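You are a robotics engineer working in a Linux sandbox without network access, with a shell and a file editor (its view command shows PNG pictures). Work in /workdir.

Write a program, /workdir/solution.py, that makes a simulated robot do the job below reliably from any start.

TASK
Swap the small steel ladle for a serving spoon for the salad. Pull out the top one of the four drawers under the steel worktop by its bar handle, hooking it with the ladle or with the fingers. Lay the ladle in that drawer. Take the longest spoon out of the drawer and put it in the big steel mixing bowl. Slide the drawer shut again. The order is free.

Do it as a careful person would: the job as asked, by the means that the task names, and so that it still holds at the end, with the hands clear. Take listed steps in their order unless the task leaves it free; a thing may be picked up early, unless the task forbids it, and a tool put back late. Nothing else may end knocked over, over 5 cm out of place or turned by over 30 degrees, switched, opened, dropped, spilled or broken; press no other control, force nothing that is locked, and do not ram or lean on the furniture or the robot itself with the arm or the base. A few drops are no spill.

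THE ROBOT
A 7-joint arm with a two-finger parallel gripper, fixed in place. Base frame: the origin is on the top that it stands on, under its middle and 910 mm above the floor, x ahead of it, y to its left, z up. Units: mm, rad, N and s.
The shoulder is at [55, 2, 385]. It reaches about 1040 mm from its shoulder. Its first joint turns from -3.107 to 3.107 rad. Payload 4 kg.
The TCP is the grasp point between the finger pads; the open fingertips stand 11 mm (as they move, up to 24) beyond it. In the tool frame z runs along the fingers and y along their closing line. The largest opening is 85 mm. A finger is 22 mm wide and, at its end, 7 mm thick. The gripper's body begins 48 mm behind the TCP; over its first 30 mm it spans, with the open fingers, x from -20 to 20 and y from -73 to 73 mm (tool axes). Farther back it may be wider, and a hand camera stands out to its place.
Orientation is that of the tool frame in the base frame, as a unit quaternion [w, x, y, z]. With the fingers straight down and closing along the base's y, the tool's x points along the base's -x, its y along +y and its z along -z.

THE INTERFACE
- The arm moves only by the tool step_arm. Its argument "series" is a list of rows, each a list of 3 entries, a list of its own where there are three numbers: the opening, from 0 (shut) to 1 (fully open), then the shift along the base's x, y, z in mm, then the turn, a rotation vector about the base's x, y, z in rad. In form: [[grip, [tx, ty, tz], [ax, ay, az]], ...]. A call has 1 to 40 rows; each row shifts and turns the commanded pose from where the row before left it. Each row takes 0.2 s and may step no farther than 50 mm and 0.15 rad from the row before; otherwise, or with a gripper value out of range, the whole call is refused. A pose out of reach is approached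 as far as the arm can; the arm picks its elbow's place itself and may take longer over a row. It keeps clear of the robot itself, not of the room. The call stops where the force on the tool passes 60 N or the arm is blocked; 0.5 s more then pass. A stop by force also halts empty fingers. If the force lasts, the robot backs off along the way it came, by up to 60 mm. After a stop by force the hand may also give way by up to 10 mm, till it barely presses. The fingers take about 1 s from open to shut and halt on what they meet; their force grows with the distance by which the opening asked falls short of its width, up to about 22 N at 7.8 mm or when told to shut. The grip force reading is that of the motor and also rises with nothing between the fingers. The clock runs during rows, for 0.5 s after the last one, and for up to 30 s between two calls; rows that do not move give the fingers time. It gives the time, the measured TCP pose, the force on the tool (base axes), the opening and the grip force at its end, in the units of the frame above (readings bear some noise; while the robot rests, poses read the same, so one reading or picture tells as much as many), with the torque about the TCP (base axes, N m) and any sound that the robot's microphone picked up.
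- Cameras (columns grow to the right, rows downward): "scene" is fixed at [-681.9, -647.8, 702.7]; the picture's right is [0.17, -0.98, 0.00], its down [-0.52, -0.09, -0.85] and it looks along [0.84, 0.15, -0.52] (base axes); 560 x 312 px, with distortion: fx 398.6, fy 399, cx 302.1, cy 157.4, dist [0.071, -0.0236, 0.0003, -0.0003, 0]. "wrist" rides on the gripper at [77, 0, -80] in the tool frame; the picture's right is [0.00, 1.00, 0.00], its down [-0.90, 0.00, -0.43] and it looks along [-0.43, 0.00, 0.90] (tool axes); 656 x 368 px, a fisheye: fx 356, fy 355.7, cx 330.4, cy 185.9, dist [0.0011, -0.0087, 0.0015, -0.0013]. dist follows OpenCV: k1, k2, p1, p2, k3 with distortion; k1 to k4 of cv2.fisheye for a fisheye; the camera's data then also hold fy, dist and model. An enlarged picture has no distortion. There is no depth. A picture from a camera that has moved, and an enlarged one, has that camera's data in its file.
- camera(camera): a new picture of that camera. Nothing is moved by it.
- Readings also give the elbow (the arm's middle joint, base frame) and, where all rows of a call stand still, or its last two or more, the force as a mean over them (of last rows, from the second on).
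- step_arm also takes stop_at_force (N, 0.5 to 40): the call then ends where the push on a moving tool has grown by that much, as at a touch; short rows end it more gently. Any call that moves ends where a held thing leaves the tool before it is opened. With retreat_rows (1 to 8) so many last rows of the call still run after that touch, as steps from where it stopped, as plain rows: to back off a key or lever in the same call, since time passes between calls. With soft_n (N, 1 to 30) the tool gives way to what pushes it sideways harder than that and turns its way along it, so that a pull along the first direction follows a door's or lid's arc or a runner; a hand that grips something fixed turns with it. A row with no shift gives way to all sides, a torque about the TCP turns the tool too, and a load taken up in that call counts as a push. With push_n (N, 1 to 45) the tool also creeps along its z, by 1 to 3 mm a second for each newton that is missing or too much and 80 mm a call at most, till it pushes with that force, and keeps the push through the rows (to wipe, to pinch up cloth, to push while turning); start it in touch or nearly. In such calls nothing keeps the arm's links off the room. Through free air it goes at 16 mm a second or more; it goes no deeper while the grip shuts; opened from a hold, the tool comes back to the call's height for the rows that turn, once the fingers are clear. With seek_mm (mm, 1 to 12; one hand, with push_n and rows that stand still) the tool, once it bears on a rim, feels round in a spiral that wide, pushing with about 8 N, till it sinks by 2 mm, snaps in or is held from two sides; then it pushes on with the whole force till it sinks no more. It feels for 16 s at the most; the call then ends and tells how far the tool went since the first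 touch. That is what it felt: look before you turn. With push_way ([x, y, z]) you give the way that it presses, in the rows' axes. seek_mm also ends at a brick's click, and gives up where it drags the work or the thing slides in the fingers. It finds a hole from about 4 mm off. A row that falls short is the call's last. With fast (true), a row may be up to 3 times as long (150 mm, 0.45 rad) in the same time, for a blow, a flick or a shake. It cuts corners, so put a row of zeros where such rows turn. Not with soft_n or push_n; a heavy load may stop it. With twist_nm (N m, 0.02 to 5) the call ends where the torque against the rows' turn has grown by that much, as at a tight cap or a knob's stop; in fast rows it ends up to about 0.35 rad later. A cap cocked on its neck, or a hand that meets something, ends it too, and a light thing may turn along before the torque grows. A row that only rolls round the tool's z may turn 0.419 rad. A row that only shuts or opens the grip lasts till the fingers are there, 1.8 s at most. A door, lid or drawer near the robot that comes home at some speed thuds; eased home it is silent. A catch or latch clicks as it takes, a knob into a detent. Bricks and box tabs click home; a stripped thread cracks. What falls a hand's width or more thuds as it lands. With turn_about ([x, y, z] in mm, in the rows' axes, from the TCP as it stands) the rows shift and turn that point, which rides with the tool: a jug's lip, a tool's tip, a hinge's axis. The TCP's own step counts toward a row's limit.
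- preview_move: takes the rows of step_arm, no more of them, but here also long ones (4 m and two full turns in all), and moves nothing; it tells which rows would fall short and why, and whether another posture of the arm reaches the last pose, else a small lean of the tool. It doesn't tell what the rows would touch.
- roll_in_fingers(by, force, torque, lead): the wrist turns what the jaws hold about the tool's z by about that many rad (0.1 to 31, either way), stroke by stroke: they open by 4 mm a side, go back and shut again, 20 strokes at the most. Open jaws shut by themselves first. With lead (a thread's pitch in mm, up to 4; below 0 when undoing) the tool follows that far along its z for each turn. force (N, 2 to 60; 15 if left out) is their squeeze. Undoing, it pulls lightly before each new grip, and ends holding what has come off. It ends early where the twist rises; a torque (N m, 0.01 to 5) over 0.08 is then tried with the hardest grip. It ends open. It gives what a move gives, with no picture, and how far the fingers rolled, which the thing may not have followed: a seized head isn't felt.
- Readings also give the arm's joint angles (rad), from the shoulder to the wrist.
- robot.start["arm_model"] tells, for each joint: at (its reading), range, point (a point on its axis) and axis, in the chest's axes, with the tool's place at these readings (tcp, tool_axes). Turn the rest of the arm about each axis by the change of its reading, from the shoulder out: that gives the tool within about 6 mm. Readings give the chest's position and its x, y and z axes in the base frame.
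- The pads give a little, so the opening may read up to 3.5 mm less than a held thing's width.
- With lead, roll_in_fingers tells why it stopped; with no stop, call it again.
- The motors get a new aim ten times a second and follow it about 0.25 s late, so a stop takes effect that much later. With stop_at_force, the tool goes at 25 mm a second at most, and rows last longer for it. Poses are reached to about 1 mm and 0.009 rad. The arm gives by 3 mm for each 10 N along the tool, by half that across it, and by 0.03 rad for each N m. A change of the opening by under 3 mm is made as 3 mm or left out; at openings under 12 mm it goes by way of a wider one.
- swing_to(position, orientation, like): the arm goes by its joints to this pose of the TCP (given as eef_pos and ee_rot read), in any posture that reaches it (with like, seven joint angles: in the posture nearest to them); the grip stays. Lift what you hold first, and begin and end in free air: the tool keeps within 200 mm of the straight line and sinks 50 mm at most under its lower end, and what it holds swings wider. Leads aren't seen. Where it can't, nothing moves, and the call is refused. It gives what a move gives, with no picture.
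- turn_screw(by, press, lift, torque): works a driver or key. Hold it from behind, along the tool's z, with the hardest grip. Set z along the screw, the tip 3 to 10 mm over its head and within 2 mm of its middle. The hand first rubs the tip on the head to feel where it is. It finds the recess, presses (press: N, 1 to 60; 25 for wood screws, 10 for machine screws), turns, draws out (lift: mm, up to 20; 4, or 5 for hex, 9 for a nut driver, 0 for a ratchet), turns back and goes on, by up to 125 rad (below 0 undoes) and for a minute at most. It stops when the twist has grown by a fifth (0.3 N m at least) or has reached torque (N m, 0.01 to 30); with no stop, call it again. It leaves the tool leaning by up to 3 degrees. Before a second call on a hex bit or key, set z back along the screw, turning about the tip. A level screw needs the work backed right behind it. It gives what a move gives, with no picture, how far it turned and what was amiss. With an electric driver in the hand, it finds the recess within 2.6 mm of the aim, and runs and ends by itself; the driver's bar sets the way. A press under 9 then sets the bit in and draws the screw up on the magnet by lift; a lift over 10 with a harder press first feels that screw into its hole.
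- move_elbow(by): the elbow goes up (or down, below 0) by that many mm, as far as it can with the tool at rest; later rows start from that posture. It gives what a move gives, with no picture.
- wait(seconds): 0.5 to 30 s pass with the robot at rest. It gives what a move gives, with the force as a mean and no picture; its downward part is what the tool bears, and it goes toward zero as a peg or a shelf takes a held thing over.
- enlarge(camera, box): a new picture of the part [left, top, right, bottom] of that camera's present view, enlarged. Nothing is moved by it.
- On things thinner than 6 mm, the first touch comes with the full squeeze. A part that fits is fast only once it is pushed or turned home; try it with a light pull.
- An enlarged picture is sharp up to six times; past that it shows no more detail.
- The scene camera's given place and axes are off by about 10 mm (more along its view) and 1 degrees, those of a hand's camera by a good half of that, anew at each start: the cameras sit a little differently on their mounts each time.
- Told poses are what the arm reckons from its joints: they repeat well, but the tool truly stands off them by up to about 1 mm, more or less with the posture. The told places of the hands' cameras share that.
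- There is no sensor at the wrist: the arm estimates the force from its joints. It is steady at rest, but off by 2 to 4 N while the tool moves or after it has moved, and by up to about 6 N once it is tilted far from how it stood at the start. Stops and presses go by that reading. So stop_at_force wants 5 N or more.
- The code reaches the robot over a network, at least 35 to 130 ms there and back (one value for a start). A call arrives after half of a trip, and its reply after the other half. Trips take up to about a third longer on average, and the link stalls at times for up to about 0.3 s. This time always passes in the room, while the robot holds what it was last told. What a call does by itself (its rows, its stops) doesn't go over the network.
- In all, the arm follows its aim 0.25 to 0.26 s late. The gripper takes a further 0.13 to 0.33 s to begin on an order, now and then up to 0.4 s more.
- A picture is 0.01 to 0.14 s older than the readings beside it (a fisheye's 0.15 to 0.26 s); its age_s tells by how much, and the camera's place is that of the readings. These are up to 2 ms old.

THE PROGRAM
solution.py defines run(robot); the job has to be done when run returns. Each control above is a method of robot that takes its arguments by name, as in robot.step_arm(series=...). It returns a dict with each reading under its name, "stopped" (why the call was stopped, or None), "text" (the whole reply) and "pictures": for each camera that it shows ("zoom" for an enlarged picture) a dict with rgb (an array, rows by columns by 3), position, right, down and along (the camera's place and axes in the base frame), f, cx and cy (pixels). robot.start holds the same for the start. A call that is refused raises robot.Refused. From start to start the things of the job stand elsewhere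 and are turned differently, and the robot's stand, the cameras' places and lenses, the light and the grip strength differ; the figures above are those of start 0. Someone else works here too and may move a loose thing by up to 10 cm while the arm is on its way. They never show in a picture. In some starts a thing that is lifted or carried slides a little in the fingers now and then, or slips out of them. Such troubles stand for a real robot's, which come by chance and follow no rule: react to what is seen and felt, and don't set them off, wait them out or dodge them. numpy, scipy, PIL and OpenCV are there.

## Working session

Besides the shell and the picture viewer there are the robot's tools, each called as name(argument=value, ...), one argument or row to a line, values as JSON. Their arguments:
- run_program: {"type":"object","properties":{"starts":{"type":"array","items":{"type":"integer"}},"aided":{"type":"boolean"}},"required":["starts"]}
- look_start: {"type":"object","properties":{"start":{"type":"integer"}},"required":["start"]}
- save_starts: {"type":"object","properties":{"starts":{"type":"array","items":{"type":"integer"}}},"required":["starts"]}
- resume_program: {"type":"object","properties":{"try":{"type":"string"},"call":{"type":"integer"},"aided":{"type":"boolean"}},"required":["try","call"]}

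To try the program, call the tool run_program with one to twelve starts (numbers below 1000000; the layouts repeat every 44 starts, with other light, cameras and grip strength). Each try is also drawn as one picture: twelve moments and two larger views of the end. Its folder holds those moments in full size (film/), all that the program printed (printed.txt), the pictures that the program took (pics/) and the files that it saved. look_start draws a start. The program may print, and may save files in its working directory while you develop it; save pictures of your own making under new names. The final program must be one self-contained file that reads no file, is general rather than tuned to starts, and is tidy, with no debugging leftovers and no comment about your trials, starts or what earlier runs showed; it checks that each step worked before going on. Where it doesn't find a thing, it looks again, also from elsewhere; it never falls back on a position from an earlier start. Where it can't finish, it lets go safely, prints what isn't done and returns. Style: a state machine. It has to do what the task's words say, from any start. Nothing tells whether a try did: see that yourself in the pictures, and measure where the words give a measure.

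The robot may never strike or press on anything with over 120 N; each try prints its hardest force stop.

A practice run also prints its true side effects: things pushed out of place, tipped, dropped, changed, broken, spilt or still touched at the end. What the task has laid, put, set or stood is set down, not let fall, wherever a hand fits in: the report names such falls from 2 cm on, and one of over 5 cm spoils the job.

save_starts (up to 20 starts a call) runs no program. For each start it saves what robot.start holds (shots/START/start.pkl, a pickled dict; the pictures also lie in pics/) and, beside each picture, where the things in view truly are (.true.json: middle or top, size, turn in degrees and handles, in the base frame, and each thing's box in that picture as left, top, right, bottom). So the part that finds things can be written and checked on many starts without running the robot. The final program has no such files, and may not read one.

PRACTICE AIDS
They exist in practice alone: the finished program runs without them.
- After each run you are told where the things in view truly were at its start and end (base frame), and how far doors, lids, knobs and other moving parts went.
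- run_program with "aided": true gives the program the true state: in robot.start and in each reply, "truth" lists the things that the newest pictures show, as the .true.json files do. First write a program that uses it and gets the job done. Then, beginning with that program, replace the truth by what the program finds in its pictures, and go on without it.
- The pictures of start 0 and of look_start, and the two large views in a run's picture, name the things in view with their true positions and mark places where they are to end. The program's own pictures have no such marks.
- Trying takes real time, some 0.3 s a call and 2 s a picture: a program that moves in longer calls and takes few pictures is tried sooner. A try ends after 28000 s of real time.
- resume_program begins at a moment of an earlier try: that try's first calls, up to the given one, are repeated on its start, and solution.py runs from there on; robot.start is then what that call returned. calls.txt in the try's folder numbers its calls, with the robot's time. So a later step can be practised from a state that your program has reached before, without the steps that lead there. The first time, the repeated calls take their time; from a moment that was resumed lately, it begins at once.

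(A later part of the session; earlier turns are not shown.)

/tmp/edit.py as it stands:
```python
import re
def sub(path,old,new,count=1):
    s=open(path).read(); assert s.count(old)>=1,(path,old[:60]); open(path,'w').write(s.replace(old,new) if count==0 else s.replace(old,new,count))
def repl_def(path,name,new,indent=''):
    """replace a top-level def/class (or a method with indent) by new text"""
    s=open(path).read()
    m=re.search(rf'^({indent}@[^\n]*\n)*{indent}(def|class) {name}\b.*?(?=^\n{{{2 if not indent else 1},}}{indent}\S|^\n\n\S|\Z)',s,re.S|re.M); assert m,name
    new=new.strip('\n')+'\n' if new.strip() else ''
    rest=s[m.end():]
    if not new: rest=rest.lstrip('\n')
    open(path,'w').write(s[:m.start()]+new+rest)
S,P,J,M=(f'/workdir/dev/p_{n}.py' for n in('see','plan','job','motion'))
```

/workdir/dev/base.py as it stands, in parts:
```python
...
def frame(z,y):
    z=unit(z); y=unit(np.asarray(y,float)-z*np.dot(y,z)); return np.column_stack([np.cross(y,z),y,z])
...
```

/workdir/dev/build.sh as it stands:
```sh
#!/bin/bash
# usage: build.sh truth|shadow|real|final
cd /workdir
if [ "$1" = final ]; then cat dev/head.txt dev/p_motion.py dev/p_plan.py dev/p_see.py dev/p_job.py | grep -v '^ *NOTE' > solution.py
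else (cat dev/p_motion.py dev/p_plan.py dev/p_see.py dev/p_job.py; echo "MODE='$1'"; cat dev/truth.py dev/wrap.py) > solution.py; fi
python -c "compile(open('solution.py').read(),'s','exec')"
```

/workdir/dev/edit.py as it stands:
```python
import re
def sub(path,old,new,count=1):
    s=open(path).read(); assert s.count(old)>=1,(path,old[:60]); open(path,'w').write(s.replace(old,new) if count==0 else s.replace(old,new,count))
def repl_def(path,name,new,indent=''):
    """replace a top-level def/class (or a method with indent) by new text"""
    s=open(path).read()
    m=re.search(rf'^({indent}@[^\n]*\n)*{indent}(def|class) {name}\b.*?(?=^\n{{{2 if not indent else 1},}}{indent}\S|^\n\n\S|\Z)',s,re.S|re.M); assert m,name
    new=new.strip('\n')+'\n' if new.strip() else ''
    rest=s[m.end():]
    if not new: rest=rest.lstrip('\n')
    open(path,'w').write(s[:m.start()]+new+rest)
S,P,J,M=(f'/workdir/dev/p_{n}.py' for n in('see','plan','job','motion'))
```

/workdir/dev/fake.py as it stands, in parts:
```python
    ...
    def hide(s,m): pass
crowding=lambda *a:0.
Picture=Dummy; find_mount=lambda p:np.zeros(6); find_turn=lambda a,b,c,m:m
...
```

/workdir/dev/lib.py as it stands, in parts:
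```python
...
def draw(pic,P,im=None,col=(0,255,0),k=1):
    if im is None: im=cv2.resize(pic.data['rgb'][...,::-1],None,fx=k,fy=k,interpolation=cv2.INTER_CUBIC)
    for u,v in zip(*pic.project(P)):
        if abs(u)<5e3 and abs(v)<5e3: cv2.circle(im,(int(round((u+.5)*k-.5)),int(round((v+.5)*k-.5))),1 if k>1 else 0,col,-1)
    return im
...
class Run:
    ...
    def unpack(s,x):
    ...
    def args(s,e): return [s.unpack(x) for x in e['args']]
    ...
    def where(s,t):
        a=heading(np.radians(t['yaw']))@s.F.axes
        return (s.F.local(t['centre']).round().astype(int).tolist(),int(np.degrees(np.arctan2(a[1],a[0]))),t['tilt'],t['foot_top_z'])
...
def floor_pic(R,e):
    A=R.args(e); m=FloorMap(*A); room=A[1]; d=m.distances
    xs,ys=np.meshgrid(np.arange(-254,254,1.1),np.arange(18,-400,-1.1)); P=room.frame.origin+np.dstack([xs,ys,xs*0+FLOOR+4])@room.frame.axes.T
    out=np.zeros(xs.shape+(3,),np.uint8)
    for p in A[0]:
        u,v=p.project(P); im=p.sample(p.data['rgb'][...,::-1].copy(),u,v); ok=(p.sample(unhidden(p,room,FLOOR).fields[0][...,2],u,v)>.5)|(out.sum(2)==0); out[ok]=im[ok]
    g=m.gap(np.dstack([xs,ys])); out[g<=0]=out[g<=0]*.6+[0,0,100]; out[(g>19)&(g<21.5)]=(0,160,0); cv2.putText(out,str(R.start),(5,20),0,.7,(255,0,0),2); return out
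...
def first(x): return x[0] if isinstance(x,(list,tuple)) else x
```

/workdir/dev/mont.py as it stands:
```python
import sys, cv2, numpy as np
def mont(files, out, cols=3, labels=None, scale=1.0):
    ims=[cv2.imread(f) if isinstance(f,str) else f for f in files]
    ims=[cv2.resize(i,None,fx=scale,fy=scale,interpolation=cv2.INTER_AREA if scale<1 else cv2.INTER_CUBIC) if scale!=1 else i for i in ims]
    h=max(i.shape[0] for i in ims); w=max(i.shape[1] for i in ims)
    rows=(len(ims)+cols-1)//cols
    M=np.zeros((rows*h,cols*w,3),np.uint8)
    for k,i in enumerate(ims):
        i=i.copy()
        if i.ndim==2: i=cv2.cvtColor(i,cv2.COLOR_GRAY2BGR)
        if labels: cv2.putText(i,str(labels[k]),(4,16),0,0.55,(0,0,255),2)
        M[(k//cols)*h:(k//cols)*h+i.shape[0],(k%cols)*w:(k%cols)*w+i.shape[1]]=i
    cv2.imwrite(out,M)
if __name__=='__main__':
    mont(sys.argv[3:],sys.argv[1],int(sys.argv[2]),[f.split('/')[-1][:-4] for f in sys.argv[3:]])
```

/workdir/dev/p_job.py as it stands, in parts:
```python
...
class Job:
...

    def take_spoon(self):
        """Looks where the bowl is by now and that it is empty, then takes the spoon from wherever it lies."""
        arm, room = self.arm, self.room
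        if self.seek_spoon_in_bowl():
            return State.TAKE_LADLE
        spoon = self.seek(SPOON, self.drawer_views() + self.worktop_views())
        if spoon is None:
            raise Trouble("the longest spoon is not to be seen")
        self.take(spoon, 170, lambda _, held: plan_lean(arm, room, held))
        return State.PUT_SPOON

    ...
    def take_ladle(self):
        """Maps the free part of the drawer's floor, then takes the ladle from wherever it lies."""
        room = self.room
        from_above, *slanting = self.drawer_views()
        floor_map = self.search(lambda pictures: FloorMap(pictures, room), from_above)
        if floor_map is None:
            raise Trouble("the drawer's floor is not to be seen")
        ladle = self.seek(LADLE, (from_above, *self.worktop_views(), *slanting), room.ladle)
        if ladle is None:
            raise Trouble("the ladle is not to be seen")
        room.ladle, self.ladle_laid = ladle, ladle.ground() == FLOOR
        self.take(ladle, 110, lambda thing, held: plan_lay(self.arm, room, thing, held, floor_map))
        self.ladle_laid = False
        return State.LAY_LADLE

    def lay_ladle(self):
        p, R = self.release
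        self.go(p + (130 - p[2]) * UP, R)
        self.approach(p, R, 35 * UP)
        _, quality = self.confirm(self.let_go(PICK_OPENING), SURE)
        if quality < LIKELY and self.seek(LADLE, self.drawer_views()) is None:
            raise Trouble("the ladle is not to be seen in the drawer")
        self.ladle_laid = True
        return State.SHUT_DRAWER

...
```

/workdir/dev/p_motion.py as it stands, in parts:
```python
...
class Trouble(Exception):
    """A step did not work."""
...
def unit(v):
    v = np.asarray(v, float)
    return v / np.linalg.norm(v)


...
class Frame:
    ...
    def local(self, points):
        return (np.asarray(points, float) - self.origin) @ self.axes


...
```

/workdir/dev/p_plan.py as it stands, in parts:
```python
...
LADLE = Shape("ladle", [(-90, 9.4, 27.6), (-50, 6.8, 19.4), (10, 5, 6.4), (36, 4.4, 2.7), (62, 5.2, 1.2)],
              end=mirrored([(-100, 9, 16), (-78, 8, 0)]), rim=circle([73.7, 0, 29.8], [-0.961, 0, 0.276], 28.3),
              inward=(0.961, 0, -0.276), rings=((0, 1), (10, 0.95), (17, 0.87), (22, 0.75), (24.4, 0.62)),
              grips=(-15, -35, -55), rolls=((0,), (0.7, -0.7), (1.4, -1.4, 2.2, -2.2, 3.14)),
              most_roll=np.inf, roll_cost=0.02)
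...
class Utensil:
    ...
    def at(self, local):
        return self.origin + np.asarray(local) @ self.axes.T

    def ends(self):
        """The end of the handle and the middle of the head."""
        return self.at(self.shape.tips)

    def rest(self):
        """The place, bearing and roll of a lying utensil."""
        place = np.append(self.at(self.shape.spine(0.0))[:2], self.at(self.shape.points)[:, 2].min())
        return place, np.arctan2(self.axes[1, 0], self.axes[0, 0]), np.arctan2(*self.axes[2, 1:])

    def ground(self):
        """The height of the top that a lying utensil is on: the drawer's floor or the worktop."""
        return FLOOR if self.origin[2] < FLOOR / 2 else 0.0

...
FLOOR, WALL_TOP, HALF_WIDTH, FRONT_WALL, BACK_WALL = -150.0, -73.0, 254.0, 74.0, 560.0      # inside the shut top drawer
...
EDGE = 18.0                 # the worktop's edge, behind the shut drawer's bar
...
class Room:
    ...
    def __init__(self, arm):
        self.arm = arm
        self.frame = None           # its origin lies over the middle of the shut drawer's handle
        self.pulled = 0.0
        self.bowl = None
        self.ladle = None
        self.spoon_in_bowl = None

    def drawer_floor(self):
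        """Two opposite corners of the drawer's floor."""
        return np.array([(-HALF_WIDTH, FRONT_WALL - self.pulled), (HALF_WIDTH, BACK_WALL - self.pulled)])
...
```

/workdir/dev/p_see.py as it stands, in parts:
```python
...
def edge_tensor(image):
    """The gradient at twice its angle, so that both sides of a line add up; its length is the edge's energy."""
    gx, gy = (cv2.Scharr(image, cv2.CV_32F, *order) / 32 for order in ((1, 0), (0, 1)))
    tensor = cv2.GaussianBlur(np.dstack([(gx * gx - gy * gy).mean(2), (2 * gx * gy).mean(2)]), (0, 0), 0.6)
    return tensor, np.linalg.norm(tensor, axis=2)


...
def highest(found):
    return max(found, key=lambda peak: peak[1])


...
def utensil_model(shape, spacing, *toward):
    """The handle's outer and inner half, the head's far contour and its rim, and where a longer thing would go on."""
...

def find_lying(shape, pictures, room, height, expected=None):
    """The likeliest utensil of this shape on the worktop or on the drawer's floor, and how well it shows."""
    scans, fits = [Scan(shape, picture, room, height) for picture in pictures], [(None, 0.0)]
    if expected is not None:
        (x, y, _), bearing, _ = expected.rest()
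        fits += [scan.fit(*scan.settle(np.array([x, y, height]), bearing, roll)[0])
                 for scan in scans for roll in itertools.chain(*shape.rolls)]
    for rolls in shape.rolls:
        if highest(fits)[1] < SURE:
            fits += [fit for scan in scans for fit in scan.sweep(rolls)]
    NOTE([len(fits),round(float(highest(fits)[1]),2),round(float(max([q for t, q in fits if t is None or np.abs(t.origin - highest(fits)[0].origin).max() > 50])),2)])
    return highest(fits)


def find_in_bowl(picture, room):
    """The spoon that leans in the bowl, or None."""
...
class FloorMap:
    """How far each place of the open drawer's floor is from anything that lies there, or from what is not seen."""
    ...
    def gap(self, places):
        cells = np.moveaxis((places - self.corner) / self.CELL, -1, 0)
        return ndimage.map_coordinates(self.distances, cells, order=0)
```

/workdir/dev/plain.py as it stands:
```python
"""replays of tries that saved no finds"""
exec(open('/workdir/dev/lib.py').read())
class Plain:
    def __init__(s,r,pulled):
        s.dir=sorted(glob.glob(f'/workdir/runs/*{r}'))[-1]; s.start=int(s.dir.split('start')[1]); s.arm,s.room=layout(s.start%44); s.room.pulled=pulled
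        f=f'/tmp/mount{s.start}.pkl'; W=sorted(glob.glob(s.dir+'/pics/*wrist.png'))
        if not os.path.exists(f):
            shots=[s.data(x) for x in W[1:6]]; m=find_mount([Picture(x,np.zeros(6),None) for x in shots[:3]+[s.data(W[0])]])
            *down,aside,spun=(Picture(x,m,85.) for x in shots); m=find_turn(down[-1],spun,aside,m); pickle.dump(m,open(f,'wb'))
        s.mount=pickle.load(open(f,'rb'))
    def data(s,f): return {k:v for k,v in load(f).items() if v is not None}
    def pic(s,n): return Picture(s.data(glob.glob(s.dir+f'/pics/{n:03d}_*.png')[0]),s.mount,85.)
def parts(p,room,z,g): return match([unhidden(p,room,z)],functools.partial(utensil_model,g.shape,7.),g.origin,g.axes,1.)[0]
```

View /workdir/dev/m.png

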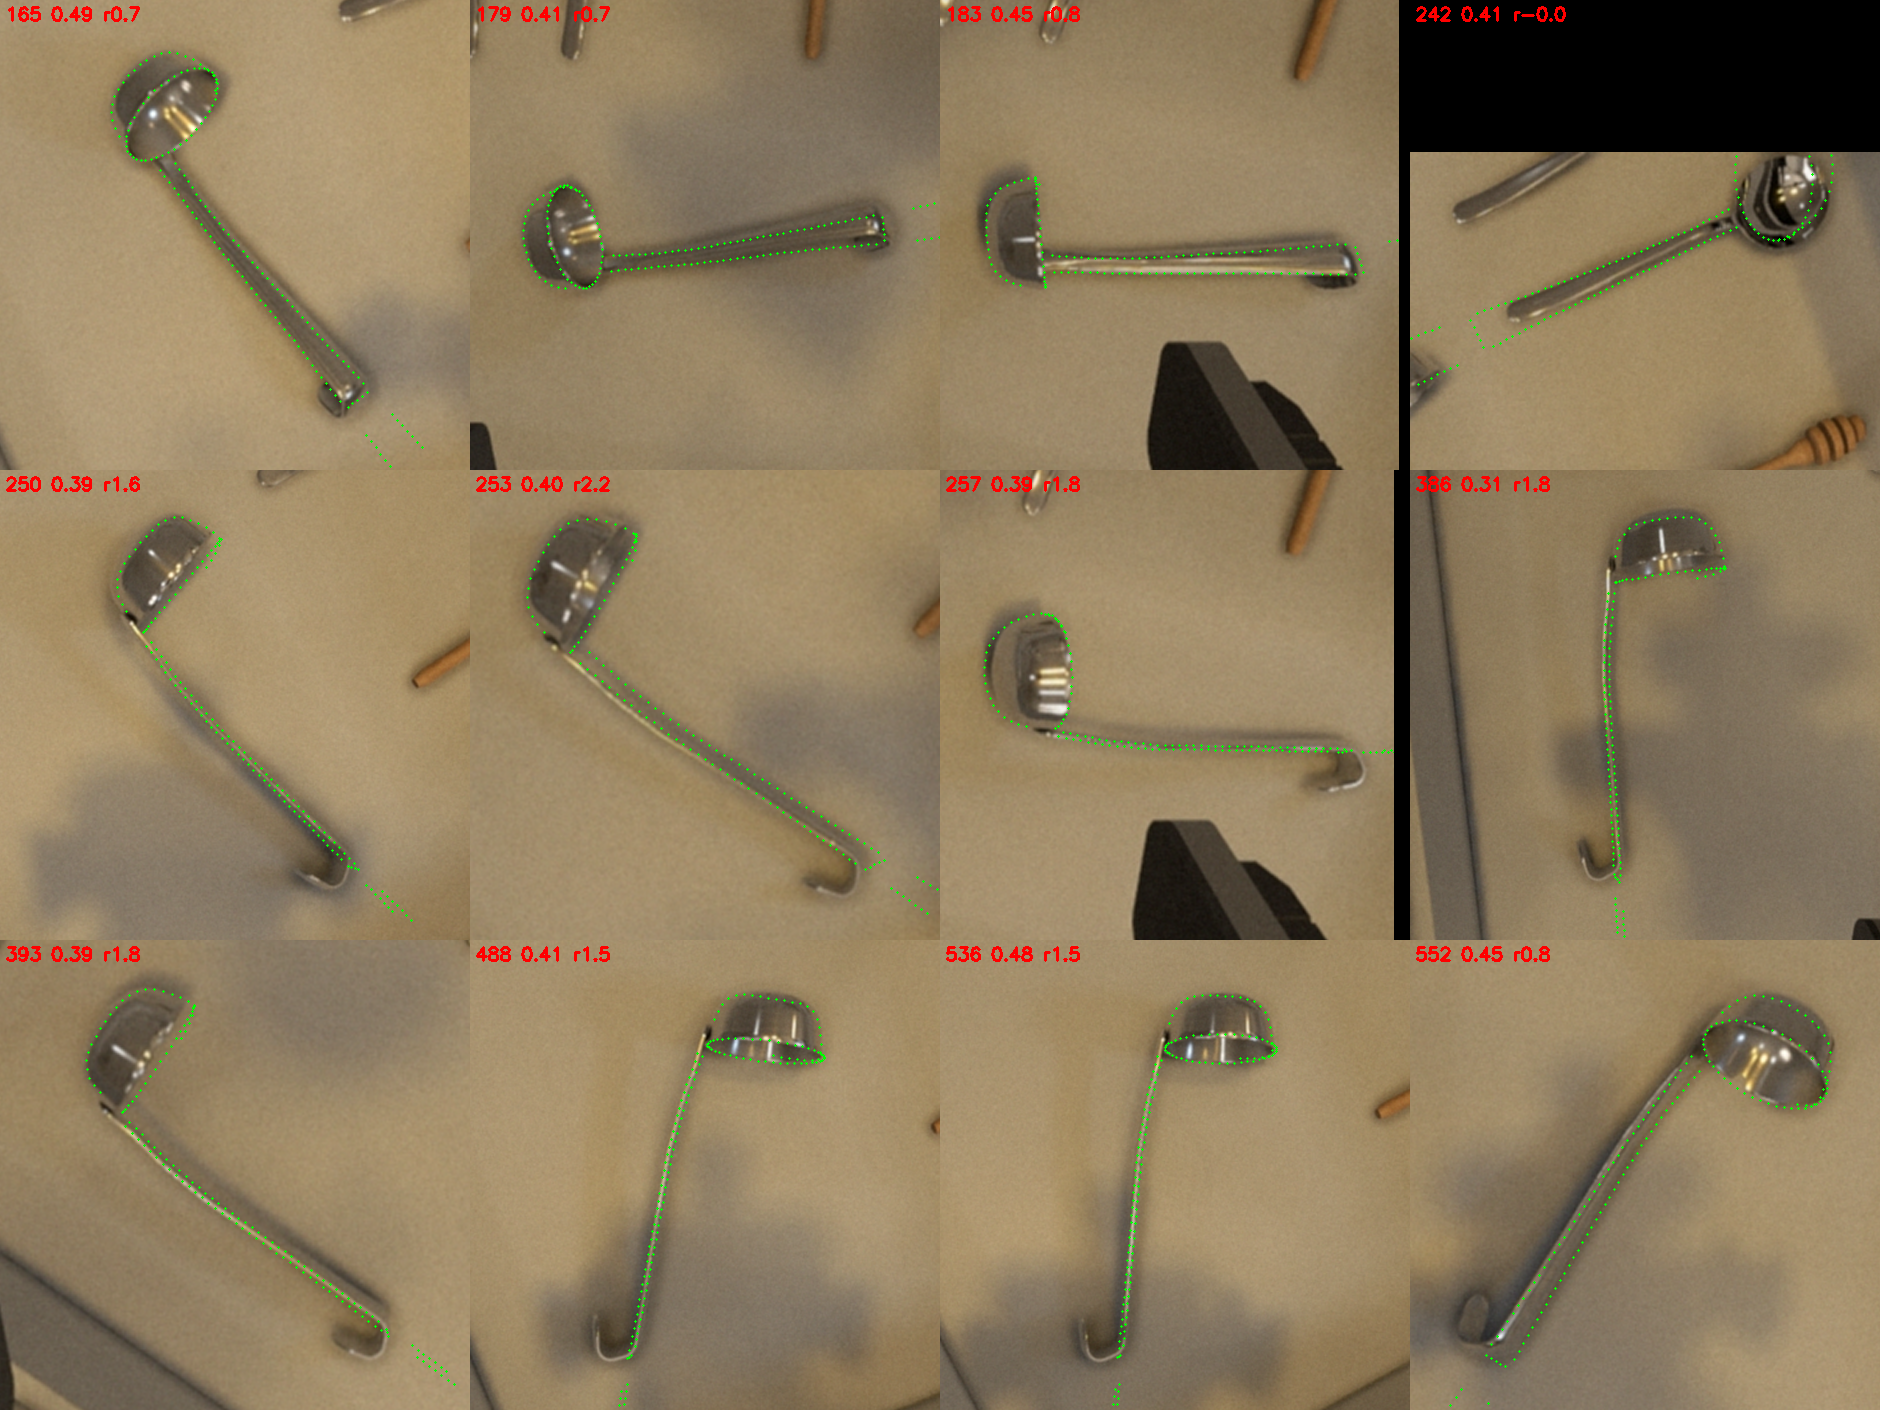

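```bash
cd /workdir; export OMP_NUM_THREADS=1; cat > /tmp/a.py <<'E'
exec(open('/workdir/dev/plain.py').read())
def noise(d):
    light=cv2.GaussianBlur(np.log(d['rgb'].astype(np.float32)+12),(0,0),.7); _,det=edge_tensor(light-.85*cv2.GaussianBlur(light,(0,0),1.9)); _,en=edge_tensor(light)
    k=en>np.percentile(en,99); return 6*np.median(det)*1e4,np.median(det[k]/en[k])
rows=[]
for d in sorted(sum((glob.glob('/workdir/runs/'+g) for g in('02[6-9]_*','03[0-5]*')),[])):
    try: R=Run(os.path.basename(d))
    except Exception: continue
    L=[e for e in R.finds if e['name']=='find_lying' and e['state']=='lay_ladle' and e['notes']]; S=[e for e in R.finds if e['name']=='find_lying' and e['state']=='take_spoon' and e['notes']]
    if not L or len(S)<2: continue
    n,s=noise(R.data(L[0]['args'][1][1][0][1])); rows.append((R.start,n,s,L[0]['notes'][-1][1],S[0]['notes'][-1][1],S[1]['notes'][-1][1],S[0]['notes'][-1][2]))
A=np.array(rows); print(len(A)); print('noise',np.percentile(A[:,1],[0,25,50,75,90,100]).round(2),'sharp',np.percentile(A[:,2],[0,10,25,50,75,100]).round(2))
print('corr',np.corrcoef(A[:,1:].T)[:2].round(2))
for lo,hi in((0,.5),(.5,1),(1,1.5),(1.5,2.5),(2.5,99)):
    B=A[(A[:,1]>=lo)&(A[:,1]<hi)]
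    if len(B): print(lo,hi,len(B),'laid ladle, spoon far, close, second',np.median(B[:,3:],axis=0).round(2),'min',B[:,3:].min(axis=0).round(2))
R=Plain('036_start1010',464.); print('1010',noise(R.pic(488).data),noise(R.pic(386).data))
E
timeout 570 python /tmp/a.py
```

```text
59
noise [0.18 0.43 0.82 1.33 2.43 4.29] sharp [0.24 0.28 0.32 0.34 0.37 0.47]
corr [[ 1.   -0.25 -0.46 -0.16 -0.26 -0.54]
 [-0.25  1.    0.14 -0.2  -0.03  0.36]]
0 0.5 18 laid ladle, spoon far, close, second [0.64 0.66 0.63 0.34] min [0.48 0.53 0.5  0.27]
0.5 1 19 laid ladle, spoon far, close, second [0.64 0.69 0.67 0.29] min [0.55 0.42 0.44 0.25]
1 1.5 9 laid ladle, spoon far, close, second [0.63 0.61 0.66 0.29] min [0.39 0.52 0.52 0.26]
1.5 2.5 7 laid ladle, spoon far, close, second [0.64 0.64 0.66 0.28] min [0.54 0.48 0.51 0.25]
2.5 99 6 laid ladle, spoon far, close, second [0.52 0.64 0.58 0.26] min [0.4  0.4  0.44 0.22]
1010 (np.float32(2.313826), np.float32(0.28903642)) (np.float32(2.5437362), np.float32(0.28420842))
```

```bash
cd /workdir; export OMP_NUM_THREADS=1; cat > /tmp/e.py <<'E'
exec(open('/workdir/dev/edit.py').read())
sub(P,'''        self.spoon_in_bowl = None

    def drawer_floor''','''        self.spoon_in_bowl = None
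        self.first_floor_map = None     # the drawer's floor before the ladle was first lifted

    def drawer_floor''')
sub(S,'''def find_lying(shape, pictures, room, height, expected=None):''','''def newness(thing, room):
    """It speaks for a ladle in the drawer that the floor under it was free at first, and against it if it was not."""
    if thing is None or thing.shape is not LADLE or thing.ground() != FLOOR or room.first_floor_map is None:
        return 0.0
    spine = room.frame.local(thing.at(LADLE.spine(np.arange(-80.0, 90, 10))))
    return 0.24 * np.mean(room.first_floor_map.gap(spine[:, :2]) > 6) - 0.1


def find_lying(shape, pictures, room, height, expected=None):''')
sub(S,'''    return highest(fits)


def find_in_bowl''','''    return highest((thing, quality + newness(thing, room)) for thing, quality in fits)


def find_in_bowl''')
sub(J,'''            raise Trouble("the drawer's floor is not to be seen")
''','''            raise Trouble("the drawer's floor is not to be seen")
        room.first_floor_map = room.first_floor_map or floor_map
''')
E
python /tmp/e.py
cat > /tmp/a.py <<'E'
exec(open('/workdir/dev/plain.py').read())
R=Plain('036_start1010',464.); room=R.room; room.first_floor_map=FloorMap([R.pic(137),R.pic(141)],room)
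for n in (137,141,165,179,228,242,250,253,257,364,367,386,389,393,397,470,488,536,552):
    p=R.pic(n); g,q=find_lying(LADLE,[p],R.room,FLOOR)
    print(n,round(q,2),round(newness(g,room),2),round(g.rest()[2],2),R.room.frame.local(g.origin).round()[:2],flush=True)
E
cat > /tmp/b.py <<'E'
exec(open('/workdir/dev/lib.py').read())
out=[]
for d in sorted(sum((glob.glob('/workdir/runs/'+g) for g in('02[2-9]_*','03[0-5]*')),[])):
    try: R=Run(os.path.basename(d)); f=next(e for e in R.finds if e['name']=='FloorMap')
    except Exception: continue
    R.mount=f['mount']; m=FloorMap(*R.args(f)); k=R.finds.index(f) if False else [e is f for e in R.finds].index(True)
    for i,e in enumerate(R.finds):
        if i>k and e['name']=='find_lying' and e['args'][0][1]=='ladle' and e['args'][3][1]==FLOOR and 'true' in e:
            got=R.unpack(e['got'])
            if not isinstance(got,list) or got[0] is None: continue
            room=R.unpack(e['args'][2]); room.first_floor_map=m; tr=first(R.unpack(e['true'])); ok=tr is not None and np.abs(tr.ends()-got[0].ends()).max()<20
            out.append((ok,round(float(got[1]),2),round(float(newness(got[0],room)),2),R.name,i))
G=[o for o in out if o[0]]; print('true',len(G),np.percentile([o[1] for o in G],[0,5,50]),np.percentile([o[1]+o[2] for o in G],[0,5,50]),sorted(G,key=lambda o:o[2])[:4])
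print('false',sorted([o[1:] for o in out if not o[0]],key=lambda o:-o[0]-o[1])[:12])
E
(timeout 560 python /tmp/b.py > /tmp/b.txt 2>&1 &); timeout 560 python /tmp/a.py; sleep 3; cat /tmp/b.txt
```

```text
137 0.25 -0.09 0.03 [-19. -72.]
141 0.35 -0.09 0.12 [-25. -69.]
165 0.63 0.14 0.69 [  77. -240.]
179 0.55 0.14 0.65 [  77. -242.]
228 0.2 -0.07 -0.04 [-83. -87.]
242 0.53 0.14 2.26 [  91. -231.]
250 0.53 0.14 1.57 [  87. -238.]
253 0.54 0.14 2.22 [  90. -232.]
257 0.53 0.14 1.78 [  82. -241.]
364 0.3 -0.1 2.33 [-153.   60.]
367 0.21 -0.1 1.36 [-218.  -50.]
386 0.45 0.14 1.79 [ -93. -316.]
389 0.4 -0.07 0.15 [-18. -72.]
393 0.53 0.14 1.79 [ -96. -318.]
397 0.3 0.01 2.12 [-138.  -73.]
470 0.19 -0.1 0.59 [-212.  -53.]
488 0.55 0.14 1.5 [  83. -274.]
536 0.62 0.14 1.45 [  82. -273.]
552 0.59 0.14 0.8 [ -60. -290.]
true 135 [0.37 0.42 0.61] [0.34 0.44 0.74] [(np.True_, 0.45, -0.1, '022_start109', 32), (np.True_, 0.56, -0.1, '022_start109', 36), (np.True_, 0.44, -0.1, '022_start109', 39), (np.True_, 0.54, -0.1, '022_start109', 43)]
false [(0.58, 0.14, '026_start186', 71), (0.57, 0.14, '026_start186', 70), (0.56, 0.14, '026_start186', 68), (0.54, 0.14, '026_start186', 67), (0.3, 0.14, '022_start108', 32), (0.37, 0.03, '025_start141', 28), (0.4, -0.03, '022_start119', 23), (0.44, -0.1, '027_start320', 27), (0.4, -0.07, '022_start120', 91), (0.36, -0.04, '022_start120', 32), (0.39, -0.07, '022_start120', 46), (0.39, -0.07, '022_start120', 73)]
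```

```bash
cd /workdir; export OMP_NUM_THREADS=1; cat > /tmp/a.py <<'E'
exec(open('/workdir/dev/lib.py').read())
ims=[]
for r,i in(('022_start109',32),('022_start109',36),('026_start186',71),('022_start108',32)):
    R=Run(r); e=R.finds[i]; R.mount=e['mount']; A=R.args(e); g=R.unpack(e['got'])[0]; p=A[1][0]
    im=draw(p,g.at(utensil_model(g.shape,4,*np.round(unit(p.eye-g.origin)@g.axes,1)).points)); ims.append(im); print(r,R.where(e['T']['sauce ladle']),R.F.local(g.origin).round(),A[2].pulled)
mont(ims,'/workdir/dev/m.png',4,scale=.6)
E
timeout 200 python /tmp/a.py
```

```text
022_start109 ([142, 46, -120], 169, 4, [-152.0, -88.0]) [ 143.   48. -149.] 466.3580625060088
022_start109 ([142, 46, -120], 169, 4, [-152.0, -88.0]) [ 141.   39. -150.] 466.3580625060088
026_start186 ([179, -125, -120], 90, 5, [-152.0, -88.0]) [ 181. -135. -107.] 458.29563312523
022_start108 ([52, -196, -125], 2, 56, [-167.0, -83.0]) [  48. -202. -135.] 406.2973909903654
```

View /workdir/dev/m.png

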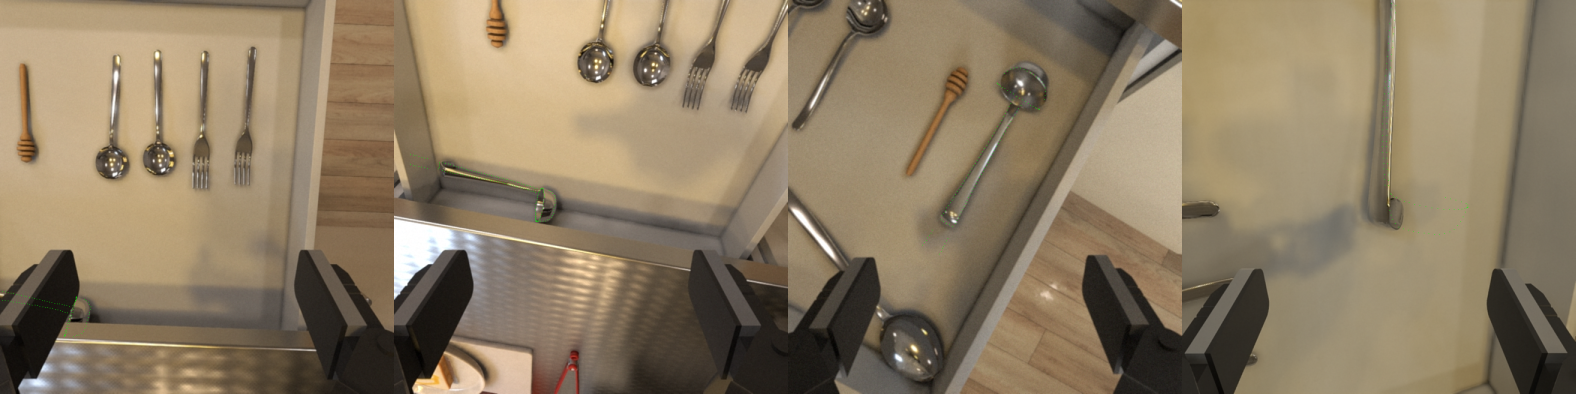

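```bash
cd /workdir; export OMP_NUM_THREADS=1; cat > /tmp/e.py <<'E'
exec(open('/workdir/dev/edit.py').read())
sub(S,'''    spine = room.frame.local(thing.at(LADLE.spine(np.arange(-80.0, 90, 10))))
    return 0.24 * np.mean(room.first_floor_map.gap(spine[:, :2]) > 6) - 0.1
''','''    spine = room.frame.local(thing.at(LADLE.spine(np.arange(-80.0, 90, 10))))[:, :2]
    mapped = spine[:, 1] < EDGE - 25
    return np.mean(mapped * np.where(room.first_floor_map.gap(spine) > 6, 0.14, -0.14))
''')
sub('/workdir/dev/fake.py','crowding=lambda *a:0.','crowding=newness=lambda *a:0.')
E
python /tmp/e.py; (timeout 500 python dev/fake.py "[3,42]" > /tmp/f.txt 2>&1 &) ; timeout 560 python /tmp/b.py; cat /tmp/f.txt; cat dev/mkresume.py; sed -n 140,160p runs/036_start1010/calls.txt | tr '\n' ';'
```

```text
true 135 [0.37 0.42 0.61] [0.4   0.507 0.74 ] [(np.True_, 0.54, -0.14, '029_start312', 5), (np.True_, 0.64, -0.14, '032_start334', 24), (np.True_, 0.45, 0.0, '022_start109', 32), (np.True_, 0.56, 0.0, '022_start109', 36)]
false [(0.58, 0.14, '026_start186', 71), (0.57, 0.14, '026_start186', 70), (0.56, 0.14, '026_start186', 68), (0.54, 0.14, '026_start186', 67), (0.3, 0.14, '022_start108', 32), (0.37, 0.01, '025_start141', 28), (0.4, -0.06, '022_start119', 23), (0.44, -0.14, '027_start320', 27), (0.36, -0.07, '022_start120', 32), (0.35, -0.06, '022_start120', 68), (0.36, -0.07, '022_start120', 77), (0.41, -0.12, '030_start335', 31)]
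3 ['Done.'] [] 1061 7
42 ['Done.'] [] 1116 8
"""mkresume.py run call STATE : append a harness that resumes with the job's knowledge at that call"""
exec(open('/workdir/dev/lib.py').read())
R=Run(sys.argv[1]); call=int(sys.argv[2]); best=None
for e in R.finds:
    rooms=[a for a in e['args'] if a[0]=='room']; pics=[x[1] for a in e['args'] if a[0]=='list' for x in a[1] if x[0]=='pic']+[a[1] for a in e['args'] if a[0]=='pic']
    if rooms and pics and R.pics[pics[-1]]['call']<=call: best=e,R.unpack(rooms[0])
e,r=best; L=lambda a:np.round(a,6).tolist()
th=lambda t,n:'None' if t is None else f'Utensil({n},{L(t.origin)},np.array({L(t.axes)}))'
m=pickle.load(open('/workdir/shots/0/start.pkl','rb'))['arm_model']
print(f'''
def run(robot):
    robot.start.setdefault('arm_model',{m})
    if 'wrist' not in (robot.start.get('pictures') or {{}}): robot.start['pictures']={{'wrist':{{'rgb':np.zeros((368,656,3))}}}}
    j=W.job=Job(Spy(robot)); r=j.room
    j.mount=np.array({L(e['mount'])}); r.frame=Frame({L(r.frame.origin)},{L(r.frame.y)}); r.pulled={float(r.pulled)}
    r.bowl=Bowl({L(r.bowl.foot)},{L(Rotation.from_matrix(r.bowl.axes).as_rotvec()[:2])}); r.ladle={th(r.ladle,'LADLE')}; r.spoon_in_bowl={th(r.spoon_in_bowl,'SPOON')}
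    j.side=np.sign(np.dot(r.frame.origin,r.frame.x)); j.drawer_shut=False
    j.survey=lambda: State.{sys.argv[3]}
    try: j.run()
    except Exception as e:
        import traceback; print('CRASH',repr(e),[f'{{f.name}}:{{f.lineno}}' for f in traceback.extract_tb(e.__traceback__)][-5:])
    _pickle.dump(dict(finds=W.finds,pics=W.pics),open('finds.pkl','wb'))
''')
140 298.8 s enlarge;141 302.5 s swing_to;142 304.5 s swing_to;143 305.6 s wait;144 305.6 s enlarge;145 320.6 s swing_to;146 322.3 s swing_to;147 323.4 s wait;148 323.4 s enlarge;149 325.9 s swing_to;150 327.8 s swing_to;151 328.9 s wait;152 328.9 s enlarge;153 349.9 s swing_to;154 351.9 s swing_to;155 353.0 s wait;156 353.0 s enlarge;157 363.9 s swing_to;158 365.7 s swing_to;159 366.8 s wait;160 366.8 s enlarge;
```

```bash
cd /workdir; export OMP_NUM_THREADS=1; cat > dev/ends.py <<'E'
"""ends.py glob: for each try, the picture after laying the ladle and the last picture"""
import sys,glob; sys.path.insert(0,'/workdir/dev')
from mont import mont
ims=[];lab=[]
for d in sorted(glob.glob('/workdir/runs/'+sys.argv[1])):
    Z=sorted(glob.glob(d+'/pics/*zoom.png')); ims+=[Z[-4],Z[-1]]; lab+=[d.split('start')[1],'end']
mont(ims,'/workdir/dev/m.png',8,lab,.33)
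E
python dev/ends.py '036_*'; dev/build.sh final; awk 'length>120' solution.py; diff dev/final_036.py solution.py
```

```text
420a421
>         self.first_floor_map = None     # the drawer's floor before the ladle was first lifted
1139a1141,1149
> def newness(thing, room):
>     """It speaks for a ladle in the drawer that the floor under it was free at first, and against it if it was not."""
>     if thing is None or thing.shape is not LADLE or thing.ground() != FLOOR or room.first_floor_map is None:
>         return 0.0
>     spine = room.frame.local(thing.at(LADLE.spine(np.arange(-80.0, 90, 10))))[:, :2]
>     mapped = spine[:, 1] < EDGE - 25
>     return np.mean(mapped * np.where(room.first_floor_map.gap(spine) > 6, 0.14, -0.14))
> 
> 
1150c1160
<     return highest(fits)
---
>     return highest((thing, quality + newness(thing, room)) for thing, quality in fits)
1648a1659
>         room.first_floor_map = room.first_floor_map or floor_map
```

View /workdir/dev/m.png

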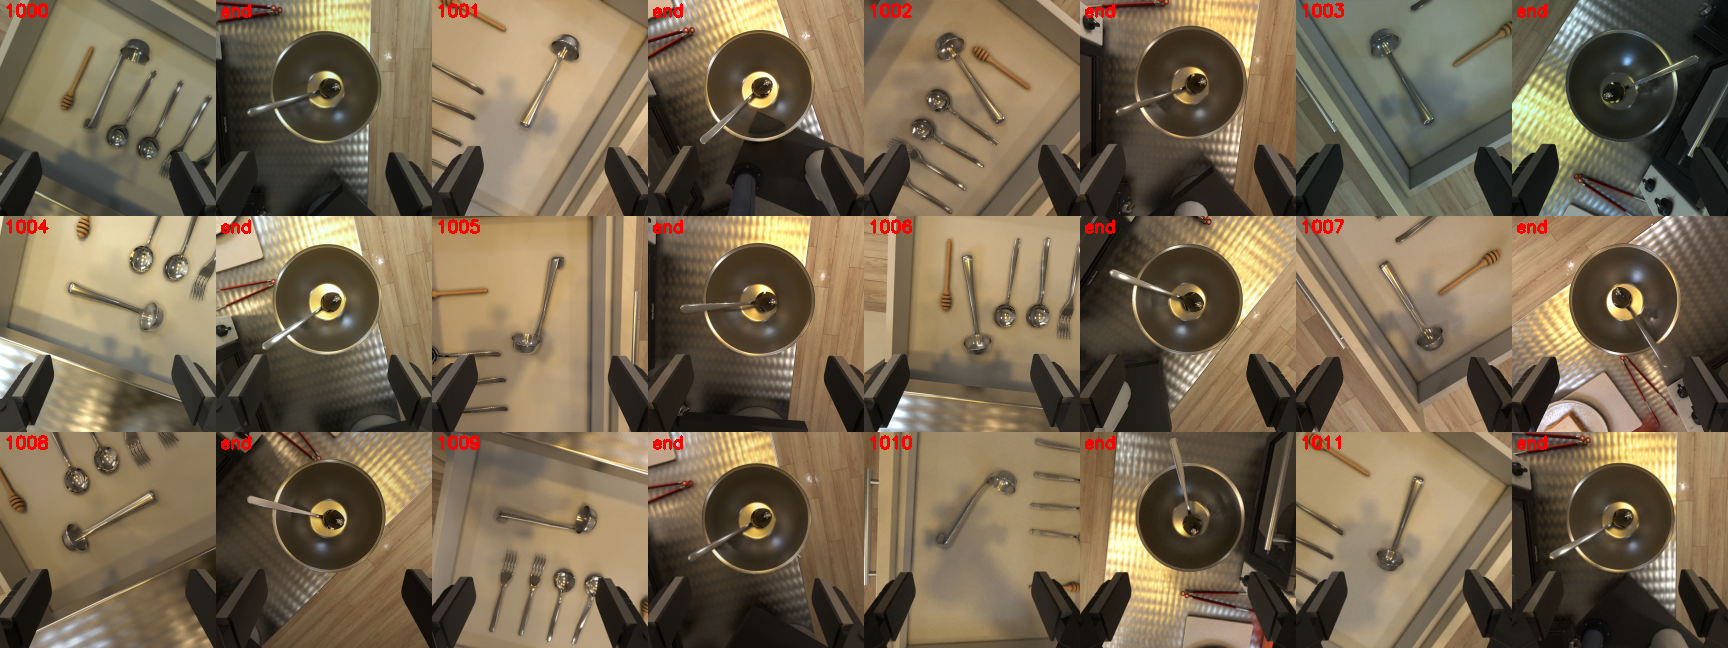

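run_program(
  starts=[1010],
)

```text
start 1010: the program ran to its end; ended at 541 s after 234 calls; force stops 0; side effects: none; picture: runs/037_start1010/film.png
truly, at the start (base frame, mm): top drawer middle [550.0, -127.0, -131.0], slid to 0.0 (shut 0.0, open 475.0); sauce ladle middle [415.0, -97.0, 30.0], turned 11.0 degrees; steel mixing bowl middle [818.0, -151.0, 63.0], turned -14.0 degrees
truly, at the end (base frame, mm): top drawer middle [550.0, -127.0, -131.0], slid to 0.0 (shut 0.0, open 475.0); serving spoon middle [872.0, -179.0, 85.0], turned 149.0 degrees; steel mixing bowl middle [818.0, -151.0, 63.0], turned -14.0 degrees; toaster oven temperature dial middle [678.0, -323.0, 192.0], turned to 0.0 degrees (shut 0.0, open 270.0); toaster oven door middle [899.0, -337.0, 143.0], turned to -0.0 degrees (shut 0.0, open 88.0); toaster oven timer dial middle [678.0, -323.0, 94.0], turned to 0.0 degrees (shut 0.0, open 270.0)
truly, parts that move: top drawer slides from 0 (shut) to 475 (open) mm: 0 at the start, 0 to 464.7 on the way, 0 at the end; toaster oven temperature dial turns from 0 (shut) to 270 (open) degrees: 0 at the start, 0 to 0 on the way, 0 at the end; toaster oven timer dial turns from 0 (shut) to 270 (open) degrees: 0 at the start, 0 to 0 on the way, 0 at the end; toaster oven door turns from 0 (shut) to 88 (open) degrees: -0 at the start, -0 to -0 on the way, -0 at the end; second drawer slides from 0 (shut) to 475 (open) mm: 0 at the start, 0 to 0 on the way, 0 at the end; third drawer slides from 0 (shut) to 475 (open) mm: 0 at the start, 0 to 0 on the way, 0 at the end; induction hob heat dial turns from 210 (shut) to 0 (open) degrees: 210 at the start, 210 to 210 on the way, 210 at the end
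TAKE_SPOON: the spoon has left the fingers
TAKE_SPOON: the spoon has left the fingers
Done.
```

```bash
cd /workdir; cp solution.py dev/final_037.py; cmp solution.py runs/037_start1010/solution.py && echo same; ls runs | tail -3
```

```text
same
036_start1010
036_start1011
037_start1010
```

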